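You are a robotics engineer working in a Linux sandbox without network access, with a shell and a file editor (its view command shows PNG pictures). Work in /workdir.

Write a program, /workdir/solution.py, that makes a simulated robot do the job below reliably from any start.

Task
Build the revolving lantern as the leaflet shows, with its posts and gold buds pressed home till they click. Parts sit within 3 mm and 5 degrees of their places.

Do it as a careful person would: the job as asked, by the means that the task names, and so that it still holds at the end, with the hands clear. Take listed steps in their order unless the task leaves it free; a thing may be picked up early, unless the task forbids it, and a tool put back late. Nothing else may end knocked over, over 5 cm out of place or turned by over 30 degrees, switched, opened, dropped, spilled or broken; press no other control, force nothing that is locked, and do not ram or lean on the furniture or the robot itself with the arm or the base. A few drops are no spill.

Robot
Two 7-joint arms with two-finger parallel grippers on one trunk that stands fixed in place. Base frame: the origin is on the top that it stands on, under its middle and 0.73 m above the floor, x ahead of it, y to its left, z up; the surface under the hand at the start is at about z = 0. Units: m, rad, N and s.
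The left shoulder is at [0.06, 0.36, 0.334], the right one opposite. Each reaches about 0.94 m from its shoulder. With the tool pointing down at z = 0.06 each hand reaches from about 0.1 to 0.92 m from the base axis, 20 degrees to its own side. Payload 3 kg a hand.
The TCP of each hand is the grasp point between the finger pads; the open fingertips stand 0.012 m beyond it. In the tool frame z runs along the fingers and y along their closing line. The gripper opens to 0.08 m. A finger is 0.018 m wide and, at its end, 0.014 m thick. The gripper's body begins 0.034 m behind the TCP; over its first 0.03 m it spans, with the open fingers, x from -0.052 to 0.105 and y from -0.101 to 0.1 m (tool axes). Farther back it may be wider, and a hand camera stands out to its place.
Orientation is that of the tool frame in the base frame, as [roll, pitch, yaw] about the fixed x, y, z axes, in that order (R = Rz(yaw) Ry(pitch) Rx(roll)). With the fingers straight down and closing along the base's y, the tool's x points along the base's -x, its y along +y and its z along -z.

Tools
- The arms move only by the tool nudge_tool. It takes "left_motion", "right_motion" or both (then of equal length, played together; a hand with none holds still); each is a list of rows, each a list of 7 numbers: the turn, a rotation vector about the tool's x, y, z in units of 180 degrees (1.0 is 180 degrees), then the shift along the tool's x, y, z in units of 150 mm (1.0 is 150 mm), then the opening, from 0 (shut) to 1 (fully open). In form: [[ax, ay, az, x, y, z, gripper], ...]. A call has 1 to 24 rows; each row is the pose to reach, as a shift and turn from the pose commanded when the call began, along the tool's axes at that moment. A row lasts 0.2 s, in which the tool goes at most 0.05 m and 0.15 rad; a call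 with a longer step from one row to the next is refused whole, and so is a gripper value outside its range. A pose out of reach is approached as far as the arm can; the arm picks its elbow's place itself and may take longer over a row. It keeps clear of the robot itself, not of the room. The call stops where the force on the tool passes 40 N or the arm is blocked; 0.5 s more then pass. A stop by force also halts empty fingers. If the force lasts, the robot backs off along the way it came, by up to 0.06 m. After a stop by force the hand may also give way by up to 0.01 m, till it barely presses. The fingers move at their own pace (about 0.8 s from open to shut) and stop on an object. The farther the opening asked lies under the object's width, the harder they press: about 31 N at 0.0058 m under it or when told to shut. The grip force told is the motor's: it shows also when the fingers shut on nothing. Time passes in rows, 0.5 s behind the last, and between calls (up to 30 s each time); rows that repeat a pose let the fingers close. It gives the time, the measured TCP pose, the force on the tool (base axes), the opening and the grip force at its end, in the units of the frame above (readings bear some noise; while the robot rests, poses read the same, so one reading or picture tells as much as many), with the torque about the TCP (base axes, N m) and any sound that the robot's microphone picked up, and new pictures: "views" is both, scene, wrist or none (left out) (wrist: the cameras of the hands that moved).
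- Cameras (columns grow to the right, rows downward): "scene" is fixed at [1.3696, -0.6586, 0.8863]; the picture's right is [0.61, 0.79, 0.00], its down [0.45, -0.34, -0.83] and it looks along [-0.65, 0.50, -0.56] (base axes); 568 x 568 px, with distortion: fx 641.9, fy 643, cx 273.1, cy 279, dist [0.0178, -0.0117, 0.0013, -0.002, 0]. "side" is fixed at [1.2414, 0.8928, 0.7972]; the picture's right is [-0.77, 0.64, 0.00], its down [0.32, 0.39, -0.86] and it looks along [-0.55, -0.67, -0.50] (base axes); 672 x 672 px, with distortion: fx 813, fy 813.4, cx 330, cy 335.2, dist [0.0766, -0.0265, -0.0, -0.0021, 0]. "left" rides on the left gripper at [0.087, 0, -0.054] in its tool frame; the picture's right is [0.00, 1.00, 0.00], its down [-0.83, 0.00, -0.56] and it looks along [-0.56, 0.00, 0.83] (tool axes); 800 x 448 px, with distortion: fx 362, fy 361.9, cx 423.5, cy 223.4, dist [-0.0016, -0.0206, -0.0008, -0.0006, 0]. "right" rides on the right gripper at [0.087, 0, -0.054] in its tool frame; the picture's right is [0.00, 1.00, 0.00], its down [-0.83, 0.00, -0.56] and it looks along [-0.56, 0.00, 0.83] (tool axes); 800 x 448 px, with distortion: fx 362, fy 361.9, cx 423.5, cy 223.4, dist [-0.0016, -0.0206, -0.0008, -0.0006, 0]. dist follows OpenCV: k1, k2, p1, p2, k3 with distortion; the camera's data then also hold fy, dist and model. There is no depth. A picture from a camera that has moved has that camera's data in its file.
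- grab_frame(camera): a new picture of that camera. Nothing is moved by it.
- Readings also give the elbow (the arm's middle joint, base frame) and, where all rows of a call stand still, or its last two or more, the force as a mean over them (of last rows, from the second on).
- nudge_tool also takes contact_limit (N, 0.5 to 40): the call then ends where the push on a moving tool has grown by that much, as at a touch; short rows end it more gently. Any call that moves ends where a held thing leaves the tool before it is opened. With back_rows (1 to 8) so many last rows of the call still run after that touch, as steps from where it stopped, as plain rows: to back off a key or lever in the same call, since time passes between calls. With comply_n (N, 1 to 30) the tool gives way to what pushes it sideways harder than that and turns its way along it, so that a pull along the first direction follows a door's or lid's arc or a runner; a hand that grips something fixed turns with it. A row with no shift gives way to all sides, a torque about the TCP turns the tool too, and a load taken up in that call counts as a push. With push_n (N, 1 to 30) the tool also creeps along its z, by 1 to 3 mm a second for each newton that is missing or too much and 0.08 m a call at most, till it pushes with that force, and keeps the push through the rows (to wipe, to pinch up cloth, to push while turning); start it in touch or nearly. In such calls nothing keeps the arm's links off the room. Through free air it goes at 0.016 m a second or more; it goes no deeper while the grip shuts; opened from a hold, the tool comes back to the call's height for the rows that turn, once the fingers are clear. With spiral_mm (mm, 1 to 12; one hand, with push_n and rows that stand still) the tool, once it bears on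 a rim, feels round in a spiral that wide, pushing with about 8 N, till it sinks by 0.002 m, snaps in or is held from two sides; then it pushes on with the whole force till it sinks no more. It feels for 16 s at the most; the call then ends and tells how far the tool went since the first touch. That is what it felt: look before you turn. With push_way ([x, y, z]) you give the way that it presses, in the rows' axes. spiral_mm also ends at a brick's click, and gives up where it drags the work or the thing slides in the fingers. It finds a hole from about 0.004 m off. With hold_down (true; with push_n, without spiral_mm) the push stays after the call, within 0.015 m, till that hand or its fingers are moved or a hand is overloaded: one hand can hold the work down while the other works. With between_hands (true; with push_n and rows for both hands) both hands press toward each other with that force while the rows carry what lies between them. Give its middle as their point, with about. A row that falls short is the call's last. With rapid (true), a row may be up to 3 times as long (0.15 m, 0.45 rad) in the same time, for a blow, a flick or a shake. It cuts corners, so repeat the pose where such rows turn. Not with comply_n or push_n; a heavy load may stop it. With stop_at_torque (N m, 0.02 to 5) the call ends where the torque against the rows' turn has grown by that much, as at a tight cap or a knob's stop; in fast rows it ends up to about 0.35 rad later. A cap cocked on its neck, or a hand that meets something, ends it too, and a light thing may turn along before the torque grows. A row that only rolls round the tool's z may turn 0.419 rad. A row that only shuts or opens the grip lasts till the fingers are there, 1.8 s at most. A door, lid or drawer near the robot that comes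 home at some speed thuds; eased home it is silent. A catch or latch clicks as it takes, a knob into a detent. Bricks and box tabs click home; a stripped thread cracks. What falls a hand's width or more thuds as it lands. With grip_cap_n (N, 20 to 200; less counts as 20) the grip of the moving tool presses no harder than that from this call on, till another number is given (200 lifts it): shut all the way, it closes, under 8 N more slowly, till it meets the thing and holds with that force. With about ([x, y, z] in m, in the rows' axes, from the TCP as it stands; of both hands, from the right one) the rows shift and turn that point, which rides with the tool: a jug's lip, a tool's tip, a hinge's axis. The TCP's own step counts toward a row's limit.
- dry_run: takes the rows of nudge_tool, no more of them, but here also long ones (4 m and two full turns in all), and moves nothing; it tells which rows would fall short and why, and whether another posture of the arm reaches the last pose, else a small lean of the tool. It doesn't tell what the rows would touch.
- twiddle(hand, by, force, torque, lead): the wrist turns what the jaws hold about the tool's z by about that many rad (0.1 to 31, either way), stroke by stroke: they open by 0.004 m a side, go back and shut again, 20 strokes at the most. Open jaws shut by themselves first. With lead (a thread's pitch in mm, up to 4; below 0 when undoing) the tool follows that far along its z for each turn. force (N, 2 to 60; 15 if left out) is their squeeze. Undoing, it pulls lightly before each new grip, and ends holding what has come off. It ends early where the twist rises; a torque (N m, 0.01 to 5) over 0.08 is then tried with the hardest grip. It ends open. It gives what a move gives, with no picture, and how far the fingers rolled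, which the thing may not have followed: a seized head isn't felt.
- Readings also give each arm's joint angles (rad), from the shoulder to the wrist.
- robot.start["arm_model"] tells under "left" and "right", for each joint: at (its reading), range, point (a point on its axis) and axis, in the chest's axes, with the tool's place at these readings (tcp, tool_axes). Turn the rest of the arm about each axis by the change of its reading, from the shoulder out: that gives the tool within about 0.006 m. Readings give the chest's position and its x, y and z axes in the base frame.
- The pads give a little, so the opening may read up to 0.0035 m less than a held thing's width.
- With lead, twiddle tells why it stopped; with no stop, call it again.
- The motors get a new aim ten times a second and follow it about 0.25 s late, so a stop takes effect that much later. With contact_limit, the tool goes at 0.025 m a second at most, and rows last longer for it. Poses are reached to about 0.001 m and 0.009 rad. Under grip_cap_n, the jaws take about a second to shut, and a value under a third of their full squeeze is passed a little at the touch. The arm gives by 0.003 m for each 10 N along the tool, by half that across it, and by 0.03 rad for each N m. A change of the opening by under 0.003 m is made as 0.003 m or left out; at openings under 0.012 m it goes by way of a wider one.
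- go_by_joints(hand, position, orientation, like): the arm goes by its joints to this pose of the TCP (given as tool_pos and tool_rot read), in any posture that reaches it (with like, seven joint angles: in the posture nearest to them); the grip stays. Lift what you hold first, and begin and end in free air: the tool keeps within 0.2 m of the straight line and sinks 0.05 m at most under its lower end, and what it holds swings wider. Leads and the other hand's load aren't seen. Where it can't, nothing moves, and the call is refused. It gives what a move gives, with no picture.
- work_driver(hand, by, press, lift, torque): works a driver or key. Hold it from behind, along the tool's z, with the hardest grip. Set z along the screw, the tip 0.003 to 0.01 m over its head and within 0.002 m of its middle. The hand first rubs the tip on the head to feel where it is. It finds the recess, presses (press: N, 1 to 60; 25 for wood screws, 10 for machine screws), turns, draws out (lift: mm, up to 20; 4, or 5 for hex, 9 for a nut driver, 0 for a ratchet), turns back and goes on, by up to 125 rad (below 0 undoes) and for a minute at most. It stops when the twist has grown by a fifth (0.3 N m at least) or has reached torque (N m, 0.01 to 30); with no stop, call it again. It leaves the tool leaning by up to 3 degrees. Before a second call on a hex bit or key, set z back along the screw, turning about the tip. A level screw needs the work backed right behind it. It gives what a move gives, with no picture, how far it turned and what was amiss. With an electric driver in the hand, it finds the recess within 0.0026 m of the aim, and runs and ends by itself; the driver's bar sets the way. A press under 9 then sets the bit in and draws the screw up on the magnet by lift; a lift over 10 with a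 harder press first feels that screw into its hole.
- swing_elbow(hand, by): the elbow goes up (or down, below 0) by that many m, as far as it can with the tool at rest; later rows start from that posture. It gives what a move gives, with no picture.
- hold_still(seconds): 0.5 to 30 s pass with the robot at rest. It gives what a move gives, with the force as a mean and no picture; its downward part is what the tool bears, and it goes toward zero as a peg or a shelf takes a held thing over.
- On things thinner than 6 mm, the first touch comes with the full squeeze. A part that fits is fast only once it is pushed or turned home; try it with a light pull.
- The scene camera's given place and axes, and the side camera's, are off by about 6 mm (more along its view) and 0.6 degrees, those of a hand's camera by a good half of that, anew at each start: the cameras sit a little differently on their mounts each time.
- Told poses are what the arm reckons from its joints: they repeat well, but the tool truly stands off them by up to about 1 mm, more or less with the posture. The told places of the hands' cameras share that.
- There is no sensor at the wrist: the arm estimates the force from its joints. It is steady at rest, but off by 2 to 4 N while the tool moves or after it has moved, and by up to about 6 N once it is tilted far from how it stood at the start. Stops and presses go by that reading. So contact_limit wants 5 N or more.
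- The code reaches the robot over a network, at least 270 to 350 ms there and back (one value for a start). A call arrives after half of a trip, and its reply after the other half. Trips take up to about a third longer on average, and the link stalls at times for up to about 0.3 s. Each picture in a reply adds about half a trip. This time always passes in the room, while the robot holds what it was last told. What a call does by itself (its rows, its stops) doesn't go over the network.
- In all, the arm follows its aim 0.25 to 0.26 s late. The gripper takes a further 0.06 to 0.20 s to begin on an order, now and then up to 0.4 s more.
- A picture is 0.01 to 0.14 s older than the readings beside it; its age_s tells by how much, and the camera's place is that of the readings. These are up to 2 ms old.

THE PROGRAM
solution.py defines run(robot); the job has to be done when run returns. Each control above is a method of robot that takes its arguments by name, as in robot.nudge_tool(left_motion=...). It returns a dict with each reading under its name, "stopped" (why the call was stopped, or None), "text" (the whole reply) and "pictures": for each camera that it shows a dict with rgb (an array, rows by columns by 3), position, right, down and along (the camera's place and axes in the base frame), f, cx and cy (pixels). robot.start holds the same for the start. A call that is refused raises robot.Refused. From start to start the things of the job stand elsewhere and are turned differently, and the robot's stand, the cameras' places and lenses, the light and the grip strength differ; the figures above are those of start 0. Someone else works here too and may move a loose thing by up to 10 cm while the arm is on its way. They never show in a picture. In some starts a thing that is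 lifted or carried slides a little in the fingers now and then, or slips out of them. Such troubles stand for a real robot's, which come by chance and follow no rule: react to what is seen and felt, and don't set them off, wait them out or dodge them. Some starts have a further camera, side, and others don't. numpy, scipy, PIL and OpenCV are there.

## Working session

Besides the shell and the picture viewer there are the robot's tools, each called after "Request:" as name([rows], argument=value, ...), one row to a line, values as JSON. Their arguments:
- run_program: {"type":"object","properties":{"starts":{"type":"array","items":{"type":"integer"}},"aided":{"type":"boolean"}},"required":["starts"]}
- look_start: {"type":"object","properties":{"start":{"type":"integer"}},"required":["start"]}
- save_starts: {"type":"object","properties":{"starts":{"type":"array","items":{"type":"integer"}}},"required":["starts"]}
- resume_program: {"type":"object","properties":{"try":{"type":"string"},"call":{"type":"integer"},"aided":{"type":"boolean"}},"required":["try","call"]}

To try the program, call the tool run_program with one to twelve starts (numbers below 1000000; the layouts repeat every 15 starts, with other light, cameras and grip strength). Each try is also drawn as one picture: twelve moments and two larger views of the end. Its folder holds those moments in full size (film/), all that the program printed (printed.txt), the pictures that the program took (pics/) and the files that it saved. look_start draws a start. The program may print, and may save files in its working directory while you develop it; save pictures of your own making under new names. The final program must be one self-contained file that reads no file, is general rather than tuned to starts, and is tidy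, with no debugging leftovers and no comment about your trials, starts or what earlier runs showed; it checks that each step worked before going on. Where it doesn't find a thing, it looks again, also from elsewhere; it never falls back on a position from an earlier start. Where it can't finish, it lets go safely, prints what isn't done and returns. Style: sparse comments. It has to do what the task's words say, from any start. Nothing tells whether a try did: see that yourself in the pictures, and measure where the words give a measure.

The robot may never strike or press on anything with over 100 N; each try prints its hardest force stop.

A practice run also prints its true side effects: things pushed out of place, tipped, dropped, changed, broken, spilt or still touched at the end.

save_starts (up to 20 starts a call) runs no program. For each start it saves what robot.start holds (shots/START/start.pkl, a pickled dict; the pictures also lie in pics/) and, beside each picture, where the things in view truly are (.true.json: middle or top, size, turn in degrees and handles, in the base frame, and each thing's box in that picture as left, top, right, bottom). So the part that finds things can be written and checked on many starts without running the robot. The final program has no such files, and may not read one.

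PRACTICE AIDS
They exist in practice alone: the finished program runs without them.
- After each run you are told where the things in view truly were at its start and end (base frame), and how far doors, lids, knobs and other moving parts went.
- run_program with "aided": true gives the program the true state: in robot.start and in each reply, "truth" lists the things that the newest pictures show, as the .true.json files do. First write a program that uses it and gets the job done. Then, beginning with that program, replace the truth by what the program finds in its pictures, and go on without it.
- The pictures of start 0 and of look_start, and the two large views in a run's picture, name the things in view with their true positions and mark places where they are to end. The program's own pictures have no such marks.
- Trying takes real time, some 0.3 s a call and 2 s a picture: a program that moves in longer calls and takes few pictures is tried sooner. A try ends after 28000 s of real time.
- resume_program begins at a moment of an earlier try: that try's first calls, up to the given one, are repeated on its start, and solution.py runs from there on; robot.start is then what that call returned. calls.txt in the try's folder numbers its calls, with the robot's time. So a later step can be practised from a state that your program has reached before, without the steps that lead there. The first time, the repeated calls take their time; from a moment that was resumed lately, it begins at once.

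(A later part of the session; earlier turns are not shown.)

```bash
cd /workdir && cat dev/src/d_sight.py dev/src/e_search.py
```

```text
# ---------------------------------------------------------------- pictures

# Ranges of log(red / green), log(green / blue) and log(red), each relative to the tray's wood.
TINTS = {RED: ((0.55, 3), (-1.2, 0.3), (-3, 0.5)), MAROON: ((0.2, 3), (-0.17, 0.22), (-4, -0.05)),
         PINK: ((0.22, 0.56), (-1, -0.25), (-1, 1)), YELLOW: ((-0.1, 0.4), (0.35, 2), (-1.2, 1)),
         GOLD: ((-0.05, 0.42), (0.1, 0.6), (-1.1, 1)), WOOD: ((-0.1, 0.22), (-0.11, 0.24), (-0.6, 1)),
         WHITE: ((-0.3, -0.03), (-0.6, -0.15), (-0.4, 1)), GREEN: ((-3, -0.14), (-0.4, 0.6), (-3, -0.2)),
         DARK: ((-1, 3), (-2, 1), (-5, -0.85)), TABLE: ((-0.18, 0.14), (-0.45, -0.02), (-3, -0.42))}


class Camera:
    """A hand camera: where it sits on the tool, and its colour balance."""

    def __init__(self, picture, tool):
        axes = np.array([picture['right'], picture['down'], picture['along']]).T
        self.mount = inv(tool) @ pose(picture['position'], Rotation.from_matrix(axes).as_matrix())
        self.focus = np.array([picture['f'], picture.get('fy', picture['f'])])
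        self.centre = np.array([picture['cx'], picture['cy']])
        self.dist = np.array(picture.get('dist', np.zeros(5)), float)
        self.size = np.array(picture['rgb'].shape[1::-1])
        self.tray = np.array([190.0, 170.0, 120.0])


class View:
    """One picture with the pose it was taken from, and what stood in its way."""

    def __init__(self, camera, rgb, tool, opening, blockers=()):
        self.camera, self.tool, self.blockers = camera, tool, blockers
        self.rgb = cv2.GaussianBlur(np.ascontiguousarray(rgb, np.uint8), (0, 0), 0.7)
        self.fingers = finger_boxes(opening)

    @property
    def pose(self):
        return self.tool @ self.camera.mount

    def project(self, points):
        """Pixels of points; those outside the picture get a negative column."""
        local = carry(inv(self.pose), points)
        x, y = np.moveaxis(local[..., :2] / np.maximum(local[..., 2:], 1e-6), -1, 0).clip(-3, 3)
        k1, k2, p1, p2, k3 = self.camera.dist
        r = np.minimum(x * x + y * y, 2.5)
        bend = 1 + r * (k1 + r * (k2 + r * k3))
        flat = np.stack([x * bend + 2 * p1 * x * y + p2 * (r + 2 * x * x),
                         y * bend + 2 * p2 * x * y + p1 * (r + 2 * y * y)], -1)
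        return flat * self.camera.focus + self.camera.centre

    def shows(self, points, border=4):
        """Which points lie in the picture and clear of the fingers."""
        uv = self.project(points)
        good = ((uv > border) & (uv < self.camera.size - border)).all(-1)
        eye = at(self.camera.mount)
        rays = carry(inv(self.tool), points) - eye
        good &= rays @ self.camera.mount[:3, 2] > 0.01
        for centre, half in self.fingers:
            a, b = [(centre + s * (half + 0.002) - eye) / np.where(rays == 0, 1e-9, rays) for s in (-1, 1)]
            enter, leave = np.minimum(a, b).max(-1), np.maximum(a, b).min(-1)
            good &= (enter > leave) | (leave < 0)
        return good

    def sample(self, uv):
        """Balanced colours at pixels; the tray is 1 in each channel."""
        rgb = cv2.remap(self.rgb, uv.astype(np.float32), None, cv2.INTER_LINEAR, borderMode=cv2.BORDER_REPLICATE)
        return rgb / self.camera.tray.astype(np.float32)


def likeness(rgb, colour):
    """How well balanced colours match one of the kit's, from 0 to 1."""
    r, g, b = np.moveaxis(np.log(np.maximum(rgb, 0) + 0.02), -1, 0)
    match = 1.0
    for value, (low, high), soft in zip((r - g, g - b, r), TINTS[colour], (0.08, 0.1, 0.2)):
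        match = match * np.clip(np.minimum(value - low, high - value) / soft + 0.5, 0, 1)
    return match


def first_hit(things, eye, rays):
    """Distance, colour, thing number and solid number of what each ray meets first."""
    far, what = np.full(len(rays), np.inf), np.full((3, len(rays)), -1)
    for k, thing in enumerate(things):
        towards = thing.middle - eye
        near = np.flatnonzero(towards @ towards - (rays @ towards).clip(0) ** 2 < thing.shape.radius ** 2)
        if len(near):
            reach, solid = thing.shape.cast(carry(inv(thing.pose), eye), rays[near] @ thing.pose[:3, :3])
            first = reach < far[near]
            near, solid = near[first], solid[first]
            far[near], what[:, near] = reach[first], (thing.shape.colours[solid], np.full(len(near), k), solid)
    return far, *what


class Outline:
    """The colour edges of a thing that a view should show, and where the picture has them."""

    def __init__(self, thing, view, others):
        shape, eye = thing.shape, at(view.pose)
        self.view = view
        facing = np.einsum('nfi,ni->nf', shape.faces, carry(inv(thing.pose), eye) - shape.points) > 0
        sharp = np.einsum('ni,ni->n', shape.faces[:, 0], shape.faces[:, 1]) < 0.5
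        use = np.where(sharp, facing.any(1), facing[:, 0] != facing[:, 1]) & (shape.colours[shape.owner] != PLAIN)
        use[use] = view.shows(carry(thing.pose, shape.points[use]))
        points, runs = carry(thing.pose, shape.points[use]), shape.runs[use] @ thing.pose[:3, :3].T
        sight, far = unit(points - eye), np.linalg.norm(points - eye, axis=1)
        across, pixel = unit(np.cross(sight, runs)), 1 / view.camera.focus[0]
        rays = unit(np.r_[sight - 1.3 * pixel * across, sight + 1.3 * pixel * across])
        hits = first_hit([thing, *others, *view.blockers], eye, rays)
        reach, colour, which, solid = (h.reshape(2, -1) for h in hits)
        own = (which == 0) & (solid == shape.owner[use])
        good = (own[0] != own[1]) & (colour[0] != colour[1]) & (reach.min(0) > far - 0.012)
        self.points, self.runs = points[good], runs[good]
        self.inner, self.outer = np.where(own[0], colour, colour[::-1])[:, good]
        self.across = (across * np.where(own[0], 1, -1)[:, None])[good]

    def measure(self, move, reach):
        """Finds each edge within reach pixels of where it is expected after the move."""
        uv, ahead, beside = self.view.project(
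            carry(move, [self.points, self.points + 0.1 * self.runs, self.points + 1e-4 * self.across]))
        self.length = (np.linalg.norm(ahead - uv, axis=1) * 10).clip(0, 12)
        self.normal = unit((ahead - uv)[:, ::-1] * (1, -1))
        self.normal *= np.sign((self.normal * (beside - uv)).sum(1))[:, None]
        steps = np.arange(-reach - 2, reach + 2.01, 0.5)
        rgb = self.view.sample(uv[:, None] + steps[:, None] * self.normal[:, None])
        change = np.linalg.norm(rgb[:, 2:] - rgb[:, :-2], axis=2)[:, 2:-2]
        before, slope, after = change[:, :-2], change[:, 1:-1], change[:, 2:]
        gate = np.zeros_like(slope)
        for colour in np.unique(self.inner):
            match = likeness(rgb[self.inner == colour], colour)
            gate[self.inner == colour] = match[:, :-8] * (1 - match[:, 8:])
        for colour in {TABLE, RED} & set(self.outer.tolist()):
            rows = (self.outer == colour) & (self.inner != DARK)
            if rows.any():
                match = likeness(rgb[rows], colour)
                gate[rows] = np.maximum(gate[rows], 0.8 * match[:, 8:] * (1 - match[:, :-8]))
        score = gate * np.minimum(slope / 0.06, 1) * (slope >= before) * (slope > after)
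        merit = score * np.sqrt(slope) * np.exp(-0.7 * (steps[4:-4] / reach) ** 2)
        best = np.arange(len(uv)), merit.argmax(1)
        bow = np.minimum(before[best] - 2 * slope[best] + after[best], -1e-6)
        offset = steps[4:-4][best[1]] + np.clip(0.25 * (before[best] - after[best]) / bow, -0.25, 0.25)
        self.found, self.trust = uv + offset[:, None] * self.normal, score[best]

    def errors(self, move, slack):
        """Errors in pixels, their weights, the points, and the errors' change with a shift of each point."""
        points = carry(move, self.points)
        error = ((self.view.project(points) - self.found) * self.normal).sum(1)
        seen = self.view.pose
        local = carry(inv(seen), points)
        pull = self.normal * self.view.camera.focus / local[:, 2:]
        pull = np.c_[pull, -(pull * local[:, :2]).sum(1) / local[:, 2]] @ seen[:3, :3].T
        return error, self.length * self.trust / (1 + (error / slack) ** 2) ** 2, points, pull


def outlines(group, views, others):
    lines = (Outline(t, view, [o for o in (*group, *others) if o is not t]) for t in group for view in views)
    return [line for line in lines if len(line.points) > 3]


def support(lines, move=np.eye(4)):
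    """The share of the expected edges that the pictures have."""
    for line in lines:
        line.measure(move, 2.5)
    return sum(line.errors(move, 2.5)[1].sum() for line in lines) / (sum(line.length.sum() for line in lines) + 20)


def swelling(pull):
    """The errors' change as all outlines swell, by one pixel and by one millimetre."""
    return np.c_[np.ones(len(pull)), np.linalg.norm(pull, axis=1) / 1000]


def fit(group, views, others, spread, pivot=None, reaches=(10, 5, 2.5)):
    """The rigid move that brings things to where the pictures have them, and its support.

    spread: how far they may be off, in mm along and degrees about the pivot's axes."""
    pivot = pose(group[0].middle) if pivot is None else pivot
    stiffness = np.diag(1 / np.r_[np.array(spread) * np.repeat([0.001, DEG], 3), 0.3, 0.2] ** 2)
    state, move = np.zeros(8), np.eye(4)
    for reach in reaches:
        lines, undo = outlines([t.moved(move) for t in group], views, others), inv(move)
        for line in lines:
            line.measure(np.eye(4), reach)
        for slack in (reach, reach / 2, reach / 2) if lines else ():
            error, weight, points, pull = map(np.concatenate, zip(*(line.errors(move @ undo, slack) for line in lines)))
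            lever = np.cross(points - at(move @ pivot), pull)
            J = np.c_[pull @ pivot[:3, :3], lever @ pivot[:3, :3], swelling(pull)]
            error, weight = error + J[:, 6:] @ state[6:], weight / 6
            state -= np.linalg.solve(J.T * weight @ J + stiffness, J.T @ (weight * error) + stiffness @ state)
            move = pivot @ pose(state[:3], rot(state[3:6])) @ inv(pivot)
    return move, support(lines, move @ undo)


def refit(group, views, others, spread, pivot=None):
    """The better of a fit that looks close by and one that looks farther."""
    fits = (fit(group, views, others, spread, pivot, reaches) for reaches in ((8, 4, 2.5), (24, 12, 5, 2.5)))
    return max(fits, key=lambda result: result[1])


def register(view, group, others, pivot):
    """Corrects a view's pose by things whose places are known."""
    move, share = fit(group, [view], others, (1, 1, 1, 0.2, 0.2, 0.2), pivot, (4, 2.5))
    if share > 0.25:
        view.tool = inv(move) @ view.tool


def balance(camera, views, base):
    """Sets the camera's colour balance by the tray round the base."""
    line = np.linspace(-0.12, 0.12, 25)
    ring = carry(base, [(x, y, TRAY_TOP - BASE_TOP) for x in line for y in line if max(abs(x), abs(y)) > 0.105])
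    colours = [view.sample(view.project(ring)[None])[0, view.shows(ring)] for view in views]
    camera.tray = camera.tray * np.median(np.concatenate(colours), 0)


def calibrate(camera, views, place, others):
    """Corrects the camera's mount from several views of the base; gives the base's pose and support."""
    stiffness = np.diag(1 / np.r_[[0.01] * 3, [0.02] * 3, 0.05, 0.05, 0.0005, 0.001, 0.001, 0.1, 0.3, 0.2] ** 2)
    state = np.zeros(14)
    for reach in (24, 16, 8, 4, 2.5, 2.5):
        lines, undo = outlines([Thing(BASE, place)], views, others), inv(place)
        for line in lines:
            line.measure(np.eye(4), reach)
        for slack in (reach, reach / 2, reach / 3) if lines else ():
            A, b = stiffness.copy(), stiffness @ state
            for line in lines:
                error, weight, points, pull = line.errors(place @ undo, slack)
                seen = line.view.pose
                J = np.c_[-pull @ seen[:3, :3], -np.cross(points - at(seen), pull) @ seen[:3, :3],
                          pull, np.cross(points - at(place), pull), swelling(pull)]
                A, b = A + J.T * weight @ J / 6, b + J.T @ (weight * (error + J[:, 12:] @ state[12:])) / 6
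            step = -np.linalg.solve(A, b)
            state += step
            camera.mount = camera.mount @ pose(step[:3], rot(step[3:6]))
            place = pose(at(place) + step[6:9], rot(step[9:12]) @ place[:3, :3])
    return place, support(lines, place @ undo)


# ---------------------------------------------------------------- searching

CELL = 0.004


def cover(view, things):
    """For each pixel, the height in cm of the tallest known thing that shows there; fingers count as 255."""
    patches = [(255, carry(view.tool, box_corners(b[None] + [[0], [0.002]]))) for b in view.fingers]
    for thing in (*things, *view.blockers):
        for solid in thing.shape.solids:
            corners = carry(thing.pose, solid.rings.reshape(-1, 3))
            patches.append((max(int(corners[:, 2].max() * 100) + 1, 0), corners))
    heights, seen = np.zeros(view.camera.size[::-1], np.uint8), view.pose
    for height, corners in sorted(patches, key=lambda patch: patch[0]):
        if ((corners - at(seen)) @ seen[:3, 2]).min() > 0.005:
            cv2.fillConvexPoly(heights, cv2.convexHull(view.project(corners).astype(np.int32)), height)
    return cv2.dilate(heights, np.ones((5, 5), np.uint8))


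class Chart:
    """Maps of how much each place looks like a colour, over the views that have it clear of known things."""

    def __init__(self, views, known, low, high, table=(-np.inf, np.inf)):
        self.views, self.covers, self.maps = views, [cover(view, known) for view in views], {}
        self.table, self.lines = table, [np.arange(a, b, CELL) for a, b in zip(low, high)]
        self.grid = np.stack(np.meshgrid(*self.lines, [0.0]), -1)[:, :, 0]

    def map(self, colour, z):
        """The sum of likenesses and the number of views at each place."""
        key = colour, round(z / CELL)
        if key not in self.maps:
            points = self.grid + Z * key[1] * CELL
            total, count = self.maps[key] = np.zeros((2, *points.shape[:2]), np.float32)
            for view, heights in zip(self.views, self.covers):
                uv = view.project(points).astype(np.float32)
                clear = cv2.remap(heights, uv, None, cv2.INTER_NEAREST, borderValue=255) < max(z * 100, 0.5)
                if z < 0.03:
                    eye = at(view.pose)
                    behind = (eye + (points - eye) * eye[2] / (eye[2] - z))[..., :2]
                    clear &= ((behind > self.table[0]) & (behind < self.table[1])).all(-1)
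                total[clear] += likeness(view.sample(uv)[clear], colour)
                count += clear
        return self.maps[key]

    def match(self, solids, stance):
        """How well solids in this stance stand out from their surroundings at each place."""
        layers = {}
        for solid in solids:
            corners = carry(stance, solid.rings.reshape(-1, 3))
            low, high = corners[:, 2].min(), corners[:, 2].max()
            top = max((low + high) / 2, high - 0.012)
            for z in np.arange(top, low - 1e-6, -0.05) if solid.colour == MAROON else [top]:
                layers.setdefault((solid.colour, round(z, 3)), []).append(corners[:, :2])
        scores = []
        for (colour, z), plans in layers.items():
            half = int(np.abs(np.concatenate(plans)).max() / CELL) + 5
            inside = np.zeros((2 * half + 1, 2 * half + 1), np.uint8)
            for plan in plans:
                cv2.fillConvexPoly(inside, cv2.convexHull(((plan / CELL + half) * 16).astype(np.int32)), 1, shift=4)
            if colour == GREEN:
                inside -= cv2.erode(inside, np.ones((3, 3), np.uint8))
            ring = cv2.dilate(inside, np.ones((7, 7), np.uint8)) - inside
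            total, count = self.map(colour, z)
            wide = cv2.morphologyEx(total / (count + 0.01), cv2.MORPH_OPEN, np.ones_like(inside))
            (inner, seen), (outer, seen_round) = (
                [cv2.filter2D(m, -1, mask / mask.sum()) for m in (total - wide * count, count)]
                for mask in (inside, ring))
            scores.append(np.clip(inner / (seen + 0.3) - outer / (seen_round + 0.01), 0, 1))
        return np.prod(scores, 0) ** (1 / len(scores))

    def peaks(self, solids, stances, count):
        """The likeliest places, each as its stances with the best first."""
        scores = np.array([self.match(solids, stance) for stance in stances])
        best = scores.max(0)
        rows, columns = np.nonzero((best == ndimage.maximum_filter(best, 9)) & (best > 0.02))
        for k in np.argsort(-best[rows, columns])[:count]:
            around = tuple(slice(max(i - 3, 0), i + 4) for i in (rows[k], columns[k]))
            local = scores[(slice(None), *around)].reshape(len(stances), -1)
            places = self.grid[around].reshape(-1, 3)[local.argmax(1)]
            yield [shifted(stances[s], places[s]) for s in np.argsort(-local.max(1))]


def best_views(thing, views, count):
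    """The views that show most of a thing, and largest."""
    points = thing.cloud[::len(thing.shape.cloud) // 20]
    merit = np.array([view.shows(points).mean() / np.linalg.norm(at(view.pose) - thing.middle) for view in views])
    return [views[k] for k in np.argsort(-merit)[:count] if merit[k] > 0]


def identify(guesses, views, known, spread):
    """Fits each guess at one thing; gives the best of them and its support."""
    views, results = best_views(guesses[0], views, 10), []
    for guess in guesses:
        move, share = fit([guess], views, known, spread, reaches=(14, 7, 4, 2.5))
        results.append((share, guess.moved(move)))
    share, thing = max(results, key=lambda result: result[0])
    return thing, share


def resting(shape, z, tilts=(0,), turns=(0,)):
    """Poses of a shape that rests at height z with its middle over the origin; angles in degrees."""
    poses = [spin(Z * turn * DEG) @ spin(Y * tilt * DEG) for tilt in tilts for turn in turns]
    return [shifted(p, np.r_[-carry(p, shape.middle)[:2], z - carry(p, shape.cloud)[:, 2].min()]) for p in poses]
```

```bash
cd /workdir && cat dev/src/f_kit.py dev/src/g_scene.py
```

```text
# ---------------------------------------------------------------- the parts

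@dataclass(eq=False)
class Grip:
    pose: np.ndarray    # of the tool, in the part's frame
    width: float
    play: float         # between each open finger and the part
    cost: float
    lean: float = 110   # how many degrees the tool may lean

    @property
    def opening(self):
        return self.width + 2 * self.play


def top_grips(height, width, play=10, pitches=(0,), yaws=(0,)):
    """Grips from above at a height on the part's axis; mm and degrees."""
    return [Grip(hand_pose(Z * height / 1000, yaw * DEG, pitch * DEG), width / 1000, play / 1000,
                 abs(pitch) / 10 + yaw / 100) for pitch in pitches for yaw in yaws]


def side_grips(height, width, play, pitches):
    """Grips across the axis, with the camera toward either end, deep and shallow."""
    return [Grip(hand_pose(Z * height / 1000, 0, s * pitch * DEG) @ pose(-Z * back / 1000), width / 1000, play / 1000,
                 (90 - pitch) / 20 + 0.5 * (s < 0) + 0.2 * (back - 3))
            for pitch in pitches for s in (1, -1) for back in (3.5, 6)]


def rough_grips(part):
    """Upright grips from all sides that reach under a small part's outermost points, for tight spots."""
    grips = []
    for yaw in range(0, 360, 10) if part.shape.radius < 0.03 else ():
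        tool = hand_pose(part.middle, yaw * DEG)
        cloud = carry(inv(tool), part.cloud)
        ends = np.array([cloud[s * cloud[:, 1] > (s * cloud[:, 1]).max() - 0.0005].mean(0) for s in (-1, 1)])
        (x, y, _), (skew, width, _) = ends.mean(0), ends[1] - ends[0]
        for aside, over in itertools.product((0, 0.004, -0.004), (0.002, 0.005)):
            tips = cloud[:, 2].max() - over
            if abs(skew) / 2 + abs(aside) < 0.0085 and tips > ends[:, 2].max() + 0.0015:
                grips.append(Grip(inv(part.pose) @ tool @ pose((x + aside, y, tips - 0.012)), width, 0.004,
                                  0.5 + 100 * (abs(aside) + abs(skew) + over), lean=3))
    return grips


@dataclass
class Kind:
    name: str
    shape: Shape
    seats: list             # where they go, in the base's frame
    turns: int              # its symmetry; 0 is round
    marks: list             # the solids to search for
    stances: list           # how it may rest
    tries: int              # how many of these to fit at each likely place
    spread: tuple           # how far off a likely place may be
    least: float            # the support that counts as found
    grips: list             # for putting it in
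    lead: float             # height over its seat at which it is lined up
    entered: float          # height over its seat below which it has found its way in
    clicks: bool = False
    rack: Shape = None
    side_grips: list = ()   # for standing it up

    @property
    def footing(self):
        return np.linalg.norm(self.shape.cloud[:, :2], axis=1).max()

    @property
    def nearby(self):
        return np.minimum(self.spread, (4, 4, 1, 8, 8, 8))

    @property
    def spins(self):
        count = self.turns or 24
        return [spin(Z * 2 * np.pi * k / count) for k in range(count)]

    def matched(self, goal, now):
        """The goal, turned by the part's symmetry to be most like the present pose."""
        yaw = twist_between(goal, now)
        return goal @ spin(Z * (yaw - wrap(yaw, 2 * np.pi / self.turns) if self.turns else yaw))


class Part(Thing):
    def __init__(self, kind, place):
        super().__init__(kind.shape, place)
        self.kind = kind

    @property
    def stands(self):
        return tilt_of(self.pose) < 30 * DEG


def corner_seats(z):
    return [upright((x * PITCH, y * PITCH, z)) for x, y in CORNERS]


def screen_kind(name, shape, way):
    seats = [upright(s * PITCH * way, np.pi / 2 * way[0]) for s in (-1, 1)]
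    return Kind(name, shape, seats, 2, [0], resting(shape, 0.016, turns=(0, 90)), 1, (5, 5, 2, 3, 3, 3), 0.3,
                top_grips(133, 4, 9), lead=0.168, entered=0.006, rack=SCREEN_RACK)


COMPASS = range(0, 360, 45)
POSTS = Kind('post', POST, corner_seats(-0.014), 4, [0, 1, 2, 3], resting(POST, 0.014), 1, (5, 5, 1, 2, 2, 2), 0.33,
             top_grips(147, 16), lead=0.024, entered=0.009, clicks=True, rack=POST_RACK)
LAMPS = Kind('lamp', LAMP, [pose()], 0, [0, 1],
             resting(LAMP, TRAY_TOP) + resting(LAMP, 0) + resting(LAMP, 0.001, [90, 100.3], range(0, 360, 20)), 3,
             (6, 6, 6, 8, 8, 8), 0.28, top_grips(97, 4, 10, (0, 12, -12, 24, -24)), lead=0.018, entered=0.004,
             side_grips=side_grips(52, 16, 10, (90, 80, 70, 60)))
DRUMS = Kind('drum', DRUM, [pose(Z * 0.030)], 0, [3],
             resting(DRUM, TRAY_TOP) + resting(DRUM, 0.002, [13], COMPASS) + resting(DRUM, 0.006, [90], range(0, 360, 20)),
             4, (8, 8, 6, 8, 8, 8), 0.4, top_grips(99, 16, 10, (0, 15, -15)), lead=0.095, entered=0.005,
             side_grips=side_grips(101, 16, 10, (80, 70, 60, 50)))
YELLOWS = screen_kind('yellow screen', YELLOW_SCREEN, X)
PINKS = screen_kind('pink screen', PINK_SCREEN, Y)
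FRAMES = Kind('top frame', FRAME, [pose(Z * 0.142)], 4, list(range(6)),
              resting(FRAME, TRAY_TOP, turns=range(0, 90, 10)), 1, (6, 6, 5, 3, 3, 6), 0.45,
              top_grips(24, 21, yaws=(0, 30, 60)), lead=0.03, entered=0.004)
BUDS = Kind('bud', BUD, corner_seats(0.151), 0, [0], resting(BUD, 0.006) + resting(BUD, 0.006, [90], COMPASS), 9,
            (6, 6, 8, 15, 15, 15), 0.42, top_grips(15, 22, 7, (0, 15, -15)), lead=0.02, entered=0.007, clicks=True,
            side_grips=side_grips(13.5, 22, 6, (90, 75)))
STEPS = [POSTS, LAMPS, DRUMS, YELLOWS, PINKS, FRAMES, BUDS]


# ---------------------------------------------------------------- the scene

class Scene:
    """What is known of the table: the fixed things, the lantern so far and the loose parts."""

    def __init__(self):
        self.tray, self.table, self.fixed, self.lantern, self.loose = None, None, [], [], []

    @property
    def base(self):
        return self.lantern[0].pose

    def things(self, *but):
        return [t for t in self.fixed + self.lantern + self.loose if t not in but]

    def parts(self, kind):
        return [part for part in self.loose if part.kind is kind]

    def missing(self, kind):
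        return len(kind.seats) - sum(thing.shape is kind.shape for thing in self.lantern + self.loose)

    def ground(self, points):
        """The height of what lies under points; before the first look round, of the tallest part."""
        if self.tray is None:
            return 0.2
        return TRAY_TOP * (np.abs(carry(inv(self.tray.pose), points)[..., :2]) < TRAY.boxes[0, 1, :2]).all(-1)

    def move_lantern(self, move):
        for thing in self.lantern:
            thing.pose = move @ thing.pose

    def bounds(self, margin=0.17):
        corners = carry(self.tray.pose, box_corners(TRAY.boxes))[:, :2]
        return corners.min(0) - (0.08, margin), corners.max(0) + (0.08, margin)

    def find_base(self, views):
        chart = Chart(views, [], (0.2, -0.5), (0.8, 0.5))
        return next(chart.peaks(BASE.solids[:1], resting(BASE, 0.02, turns=range(0, 90, 6)), 1), [None])[0]

    def find_furniture(self, views, base):
        """Adds the tray, the table's extent, the leaflet and any white counter beside the table."""
        base = upright(at(base), wrap(yaw_of(base), np.pi / 2))
        self.lantern = [Thing(BASE, base)]
        tray = Thing(TRAY, shifted(base, Z * (TRAY_TOP - BASE_TOP)))
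        self.tray = tray.moved(fit([tray], views, self.lantern, (20, 20, 0.01, 0.01, 0.01, 4), reaches=(40, 20, 8, 4))[0])
        self.fixed = [self.tray]
        low, high = self.bounds(0.4)
        chart = Chart(views, self.lantern, low - (0.1, 0), high + (0.1, 0))

        total, count = chart.map(TABLE, 0)
        spans = [line[total.sum(k) > 0.3 * count.sum(k) + 1] for k, line in enumerate(chart.lines)]
        self.table = np.array([np.percentile(np.r_[span, tray.cloud[:, k]], (0, 100)) for k, span in enumerate(spans)]).T

        leaning = [upright(Z * 0.004, a * DEG) @ spin(-Y * 29.3 * DEG) for a in range(-24, 25, 3)]
        for poses in chart.peaks(LEAFLET.solids[:1], leaning, 1):
            guesses = [Thing(LEAFLET, poses[0] @ pose(Y * d)) for d in np.arange(-0.12, 0.13, 0.04)]
            fits = [(*fit([g], views, self.things(), (20, 30, 1, 0.5, 0.5, 5), g.pose, (24, 12, 6, 3)), g) for g in guesses]
            move, share, guess = max(fits, key=lambda f: f[1])
            if share > 0.3:
                self.fixed.append(guess.moved(move))

        total, count = chart.map(WHITE, 0.06)
        ys = chart.lines[1] - at(tray.pose)[1]
        white = ys[total.sum(1) > 0.5 * count.sum(1) + 1]
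        for side in (-1, 1):
            beyond = side * white[side * white > TRAY.boxes[0, 1, 1]]
            if len(beyond):
                self.fixed.append(Thing(COUNTER, upright(at(tray.pose), np.pi * (side < 0)) @ pose(Y * beyond.min())))

    def find(self, kind, views, count, bounds):
        """Up to count more parts of a kind that the views show."""
        known, results = self.things(), []
        marks = [kind.shape.solids[k] for k in kind.marks]
        for poses in Chart(views, self.things(self.tray), *bounds, self.table).peaks(marks, kind.stances, count + 5):
            thing, share = identify([Thing(kind.shape, p) for p in poses[:kind.tries]], views, known, kind.spread)
            roofed = first_hit(self.fixed, thing.middle, Z[None])[0][0] < np.inf
            if share > kind.least and -0.008 < thing.bottom < 0.02 and not roofed:
                results.append((share, Part(kind, self.settled(kind, thing.pose))))
        found = []
        for _, part in sorted(results, key=lambda result: -result[0]):
            if all(gap(part.middle, other.middle) > 0.018 for other in found):
                found.append(part)
        return found[:count]

    def gather(self, kinds, views, bounds):
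        """Adds the missing parts that the views show, with the racks that they stand in."""
        for kind in filter(self.missing, kinds):
            found = self.find(kind, views, self.missing(kind), bounds)
            self.loose += found
            self.fixed += [Thing(kind.rack, upright(at(p.pose), yaw_of(p.pose))) for p in found if kind.rack]

    def settled(self, kind, place):
        """A measured pose, put level and down on what it nearly rests on."""
        if kind.rack:
            return place
        middle, axis = carry(place, kind.shape.middle), place[:3, 2]
        tilt = min(map(tilt_of, kind.stances), key=lambda t: abs(t - tilt_of(place)))
        if abs(tilt - tilt_of(place)) < 5 * DEG:
            axis = unit(axis * (1, 1, 0)) * np.sin(tilt) + Z * np.cos(tilt)
        thing = Thing(kind.shape, pointing(middle, axis))
        if kind.turns:
            thing.pose = thing.pose @ spin(Z * twist_between(thing.pose, place))
        thing.pose = shifted(thing.pose, middle - thing.middle)
        cloud = thing.cloud
        drops = [(cloud[:, 2] - level).min() for level in (self.ground(cloud), BASE_TOP, BASE_TOP + 0.15)]
        drop = min(drops, key=abs)
        return shifted(thing.pose, -Z * drop * (abs(drop) < 0.0045))

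    def stations(self, things):
        """Places on the lantern's flat top where a hand lying level can stand a part."""
        framed = any(t.shape is FRAME and t not in self.loose for t in things)
        spot = pose((0.066, 0, 0.15) if framed else (0.06, 0, 0))
        return [self.base @ turn @ spot for turn in POSTS.spins]

    def free_spots(self, part, radius):
        """Roomy places on the tray and the table, well away from the lantern, the best first."""
        spots = carry(self.tray.pose, [(x, s * y, 0) for x in np.arange(-0.115, 0.13, 0.02) for s in (-1, 1)
                                       for y in (*np.arange(0.2, 0.39, 0.02), 0.5)])
        spots[:, 2] = self.ground(spots)
        clouds = [t.cloud[::3, :2] for t in self.things(part, self.tray)]
        room = np.min([np.linalg.norm(spots[:, None, :2] - c, axis=2).min(1) for c in clouds], 0) - radius
        merit = np.minimum(room, 0.06) - 0.03 * np.linalg.norm(spots - part.middle, axis=1) - 0.03 * (spots[:, 2] == 0)
        chosen = []
        for k in np.argsort(-merit):
            if room[k] > 0.02 and all(gap(spots[k], other) > 0.05 for other in chosen):
                chosen.append(spots[k])
        return chosen[:16]


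class Room:
    """The free space among things. Distances are reckoned up to REACH."""
    REACH = 0.03

    def __init__(self, scene, things):
        points = np.concatenate([t.cloud for t in things])
        self.scene, self.points = scene, points[np.argsort(points[:, 1])]

    def near(self, low, high):
        low, high = low - self.REACH, high + self.REACH
        points = self.points[slice(*np.searchsorted(self.points[:, 1], (low[1], high[1])))]
        points = points[(points[:, 2] > low[2]) & (points[:, 2] < high[2])]
        return points[(points[:, 0] > low[0]) & (points[:, 0] < high[0])]

    def boxes(self, boxes, place):
        """How far boxes are from the things, and how far from the ground."""
        corners = carry(place, box_corners(boxes))
        over = (corners[:, 2] - self.scene.ground(corners)).min()
        if over < 0:
            return 0, over
        points = carry(inv(place), self.near(corners.min(0), corners.max(0)))
        return min(box_distance(boxes, points), self.REACH), over

    def hand(self, tool, opening):
        fingers = np.array(self.boxes(finger_boxes(opening), tool))
        return fingers if fingers.min() < 0 else np.minimum(fingers, np.array(self.boxes(HAND_BOXES, tool)) - 0.003)

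    def arm(self, model, q):
        centres, radii = model.balls(q)
        points = self.near(centres.min((0, 1)) - radii.max(), centres.max((0, 1)) + radii.max())[::3]
        apart = cKDTree(points).query(centres, distance_upper_bound=0.15)[0]
        return (np.minimum(apart, centres[..., 2] - self.scene.ground(centres)) - radii).min()

    def passage(self, arm, tool, floor=0):
        """The room round a hand and its load, which have to stay that far over the ground."""
        room = self.hand(tool, arm.read('opening'))
        if arm.load:
            room = np.minimum(room, self.boxes(arm.load.shape.boxes, tool @ arm.load.pose))
        return min(room[0], room[1] - floor)


# ---------------------------------------------------------------- planning

HOVER = pose(-0.06 * Z)


@dataclass
class Plan:
    cost: float
    arm: object
    part: Part
    grip: Grip
    pick: np.ndarray
    place: np.ndarray

    @property
    def goal(self):
        return self.place @ inv(self.grip.pose)


def cheapest(plans):
    return min(filter(None, plans), key=lambda plan: plan.cost, default=None)


class Planner:
    """Ways to take a part in one of some grips and put it at one of some goals."""

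    def __init__(self, room, arms, kind, grips, goals):
        self.room, self.arms, self.spins, self.grips = room, arms, np.array(kind.spins), grips
        self.aim_at(goals)

    def aim_at(self, goals):
        self.goals, self.placings = goals, {}

    def choices(self, grip, place, most_lean=180, margin=0.0015):
        """Clear tool poses that have a part in this grip at the place, each with its cost."""
        tools = place @ self.spins @ grip.pose
        leans, slants, found = np.arccos(np.clip(-tools[:, 2, 2], -1, 1)), np.abs(tools[:, 2, 1]), []
        for k in np.flatnonzero((leans < min(most_lean, grip.lean) * DEG) & (slants < 0.4)):
            apart, over = self.room.hand(tools[k], grip.opening)
            if leans[k] > 5 * DEG and apart > margin:
                apart = min(apart, self.room.hand(tools[k] @ HOVER, grip.opening)[0])
            if apart > margin and over > 0.001:
                found.append((0.008 / apart + leans[k] + 2 * slants[k], tools[k]))
        return found

    def reach(self, arm, choices):
        """The cost and the pose of the choice that suits an arm best."""
        choices = [(cost + 0.5 * gap(carry(tool, -0.2 * Z), arm.model.points[0]), tool) for cost, tool in choices
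                   if arm.sign * at(tool)[1] > -0.3]
        choices = sorted(choices, key=lambda choice: choice[0])[:30]
        options = arm.model.postures([tool for _, tool in choices], arm.joints) if choices else []
        for cost, n, q in sorted(((cost + choices[n][0], n, q) for cost, n, q in options), key=lambda o: o[0]):
            if self.room.arm(arm.model, q) > 0.008:
                return cost, choices[n][1]
        return np.inf, None

    def placing(self, grip):
        if grip not in self.placings:
            choices = [choice for goal in self.goals for choice in self.choices(grip, goal)]
            self.placings[grip] = [self.reach(arm, choices) for arm in self.arms]
        return self.placings[grip]

    def picks(self, part, margin=0.0015):
        """The grips that leave a margin round the hand, each with its choices, the best first."""
        picks = [(grip, self.choices(grip, part.pose, 50, margin)) for grip in self.grips]
        return sorted((pick for pick in picks if pick[1]), key=lambda pick: pick[0].cost + min(c for c, _ in pick[1]))

    def plan(self, part, margin=0.0015):
        """The best way for this part, or None."""
        plans = []
        for tried, (grip, choices) in enumerate(self.picks(part, margin)[:12] if self.goals else ()):
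            if plans and tried > 2:
                break
            for arm, (second, place) in zip(self.arms, self.placing(grip)):
                first, pick = self.reach(arm, choices if second < np.inf else [])
                if pick is not None:
                    plans.append(Plan(grip.cost + first + second, arm, part, grip, pick, place))
        return cheapest(plans)
```

```bash
cd /workdir && cat dev/src/h_arm.py
```

```text
# ---------------------------------------------------------------- the arms

FLOOR = 0.11  # fast moves stay above any part that may have been moved


class Link:
    """The robot's controls, with the newest readings and whether a click was heard."""

    def __init__(self, robot):
        self.robot, self.readings, self.clicked = robot, robot.start, False

    def call(self, control, **arguments):
        try:
            self.readings = getattr(self.robot, control)(**arguments)
        except self.robot.Refused as refusal:
            raise Trouble(f'{control} was refused: {refusal}') from None
        self.clicked |= bool(re.search('heard:.*(snap|click)', self.readings['text']))
        return self.readings


class Arm:
    """One arm, with the pose and opening that it was last told and the part that it holds (in the tool's frame)."""

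    def __init__(self, link, side):
        start = link.readings
        self.link, self.side, self.sign = link, side, 1 if side == 'left' else -1
        chest = pose(start['chest position'], np.array(start['chest axes']).T)
        self.model = Kinematics(start['arm_model'][side], chest)
        self.aim, self.opening, self.load = self.tool, 0.08, None
        self.camera = Camera(start['pictures'][side], self.tool)
        self.told_mount = self.camera.mount

    def read(self, name):
        return self.link.readings[f'{self.side}_{name}']

    @property
    def tool(self):
        return pose(self.read('tool_pos'), Rotation.from_euler('xyz', self.read('tool_rot')).as_matrix())

    @property
    def joints(self):
        return np.array(self.read('joint angles'))

    @property
    def held(self):
        return Part(self.load.kind, self.aim @ self.load.pose)

    @property
    def body(self):
        boxes = np.r_[HAND_BOXES, finger_boxes(self.read('opening'))]
        return Thing(Shape([brick(PLAIN, *b) for b in boxes], spacing=0.015, skin=0.02), self.tool)

    def row(self, turn=(0, 0, 0), shift=(0, 0, 0)):
        return np.r_[np.divide(turn, np.pi), np.divide(shift, 0.15), min(self.opening / 0.08, 1)].tolist()

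    def view(self, picture, blockers):
        tool = pose(self.read('tool_pos'), Camera(picture, np.eye(4)).mount @ inv(self.told_mount))
        return View(self.camera, picture['rgb'], tool, self.read('opening'), blockers)

    def check_load(self):
        if self.load and self.read('opening') < 0.0015:
            raise Trouble(f'the {self.load.kind.name} is no longer in the fingers')

    def slide(self, target, step=0.012, limit=None, rest=0):
        """Moves in a straight line; with a limit, only till it touches. Tells whether it got there."""
        start, move = self.aim, inv(self.aim) @ target
        turn, shift = rotvec(move), at(move)
        count = int(np.clip(np.ceil(max(np.linalg.norm(shift) / step, np.linalg.norm(turn) / 0.1)), 1, 24 - rest))
        shares = np.minimum(np.arange(1, count + rest + 1) / count, 1)
        options = {'contact_limit': limit} if limit else {}
        reply = self.link.call('nudge_tool', **{self.side + '_motion': [self.row(s * turn, s * shift) for s in shares]},
                               **options)
        self.aim = target
        if reply['stopped']:
            share = carry(inv(start), at(self.tool)) @ shift / max(shift @ shift, 1e-12)
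            on_line = start @ pose(share * shift, rot(np.clip(share, 0, 1) * turn))
            self.aim = on_line if limit else self.tool
        self.check_load()
        if reply['stopped'] and not limit:
            raise Trouble(f'the {self.side} arm was stopped: {reply["stopped"]}')
        return not reply['stopped']

    def descend(self, target):
        """Comes to the target from above, so that friction leaves the joints as it will on the way further down."""
        if at(self.aim)[2] < at(target)[2] + 0.008:
            self.slide(shifted(target, Z * 0.01))
        self.slide(target, step=0.005)

    def grip(self, opening):
        self.opening = opening
        self.link.call('nudge_tool', **{self.side + '_motion': [self.row()]})

    def jump(self, target, q):
        reply = self.link.call('go_by_joints', hand=self.side, position=at(target).tolist(),
                               orientation=[float(angle) for angle in roll_pitch_yaw(target)], like=q.tolist())
        self.aim = self.tool if reply['stopped'] else target
        self.check_load()
        if reply['stopped']:
            raise Trouble(f'the {self.side} arm was stopped: {reply["stopped"]}')

    def follow(self, room, target):
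        """Whether a short straight move to the target is clear."""
        move = inv(self.aim) @ target
        if np.linalg.norm(at(move)) > 0.15 or angle_between(self.aim, target) > 0.3:
            return False
        ends = min(room.passage(self, self.aim), room.passage(self, target), 0.015)
        between = (self.aim @ pose(s * at(move), rot(s * rotvec(move))) for s in np.linspace(0.1, 0.9, 9))
        reached = self.model.inverse(target[None], [self.joints], relax=False)[1][0]
        return reached and all(room.passage(self, tool) > ends - 0.001 for tool in between)

    def route(self, room, target):
        """A pose to rise to, and the postures and poses of a clear joint move from there to over the target."""
        for _, _, q in self.model.postures([target], self.joints):
            if room.arm(self.model, q) < 0.005:
                continue
            for level in np.arange(min(at(self.aim)[2], at(target)[2]), 0.55, 0.025):
                ends = np.array([shifted(T, Z * max(level - at(T)[2], 0)) for T in (self.aim, target)])
                (first, last), good = self.model.inverse(ends, [self.joints, q])
                if not good[1] or min(room.passage(self, T, FLOOR) for T in ends) < 0.02:
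                    continue
                line = np.linspace(first, last, 25)
                tools = self.model.forward(line)[0]
                if room.arm(self.model, line) > 0.015 and all(room.passage(self, T, FLOOR) > 0.02 for T in tools):
                    legs = min(int(np.abs(last - first)[:6].max() / 1.1) + 1, 4)
                    return ends[0], [(tools[k], line[k]) for k in range(24 // legs, 24, 24 // legs)] + [(ends[1], last)]
        raise Trouble(f'the {self.side} arm has no clear way')

    def travel(self, room, target):
        if not self.follow(room, target):
            raised, legs = self.route(room, target)
            if at(raised)[2] > at(self.aim)[2] + 0.001:
                self.slide(raised, step=0.03)
            for tool, q in legs:
                self.jump(tool, q)
        if not np.allclose(self.aim, target, atol=2e-4):
            self.slide(target)
```

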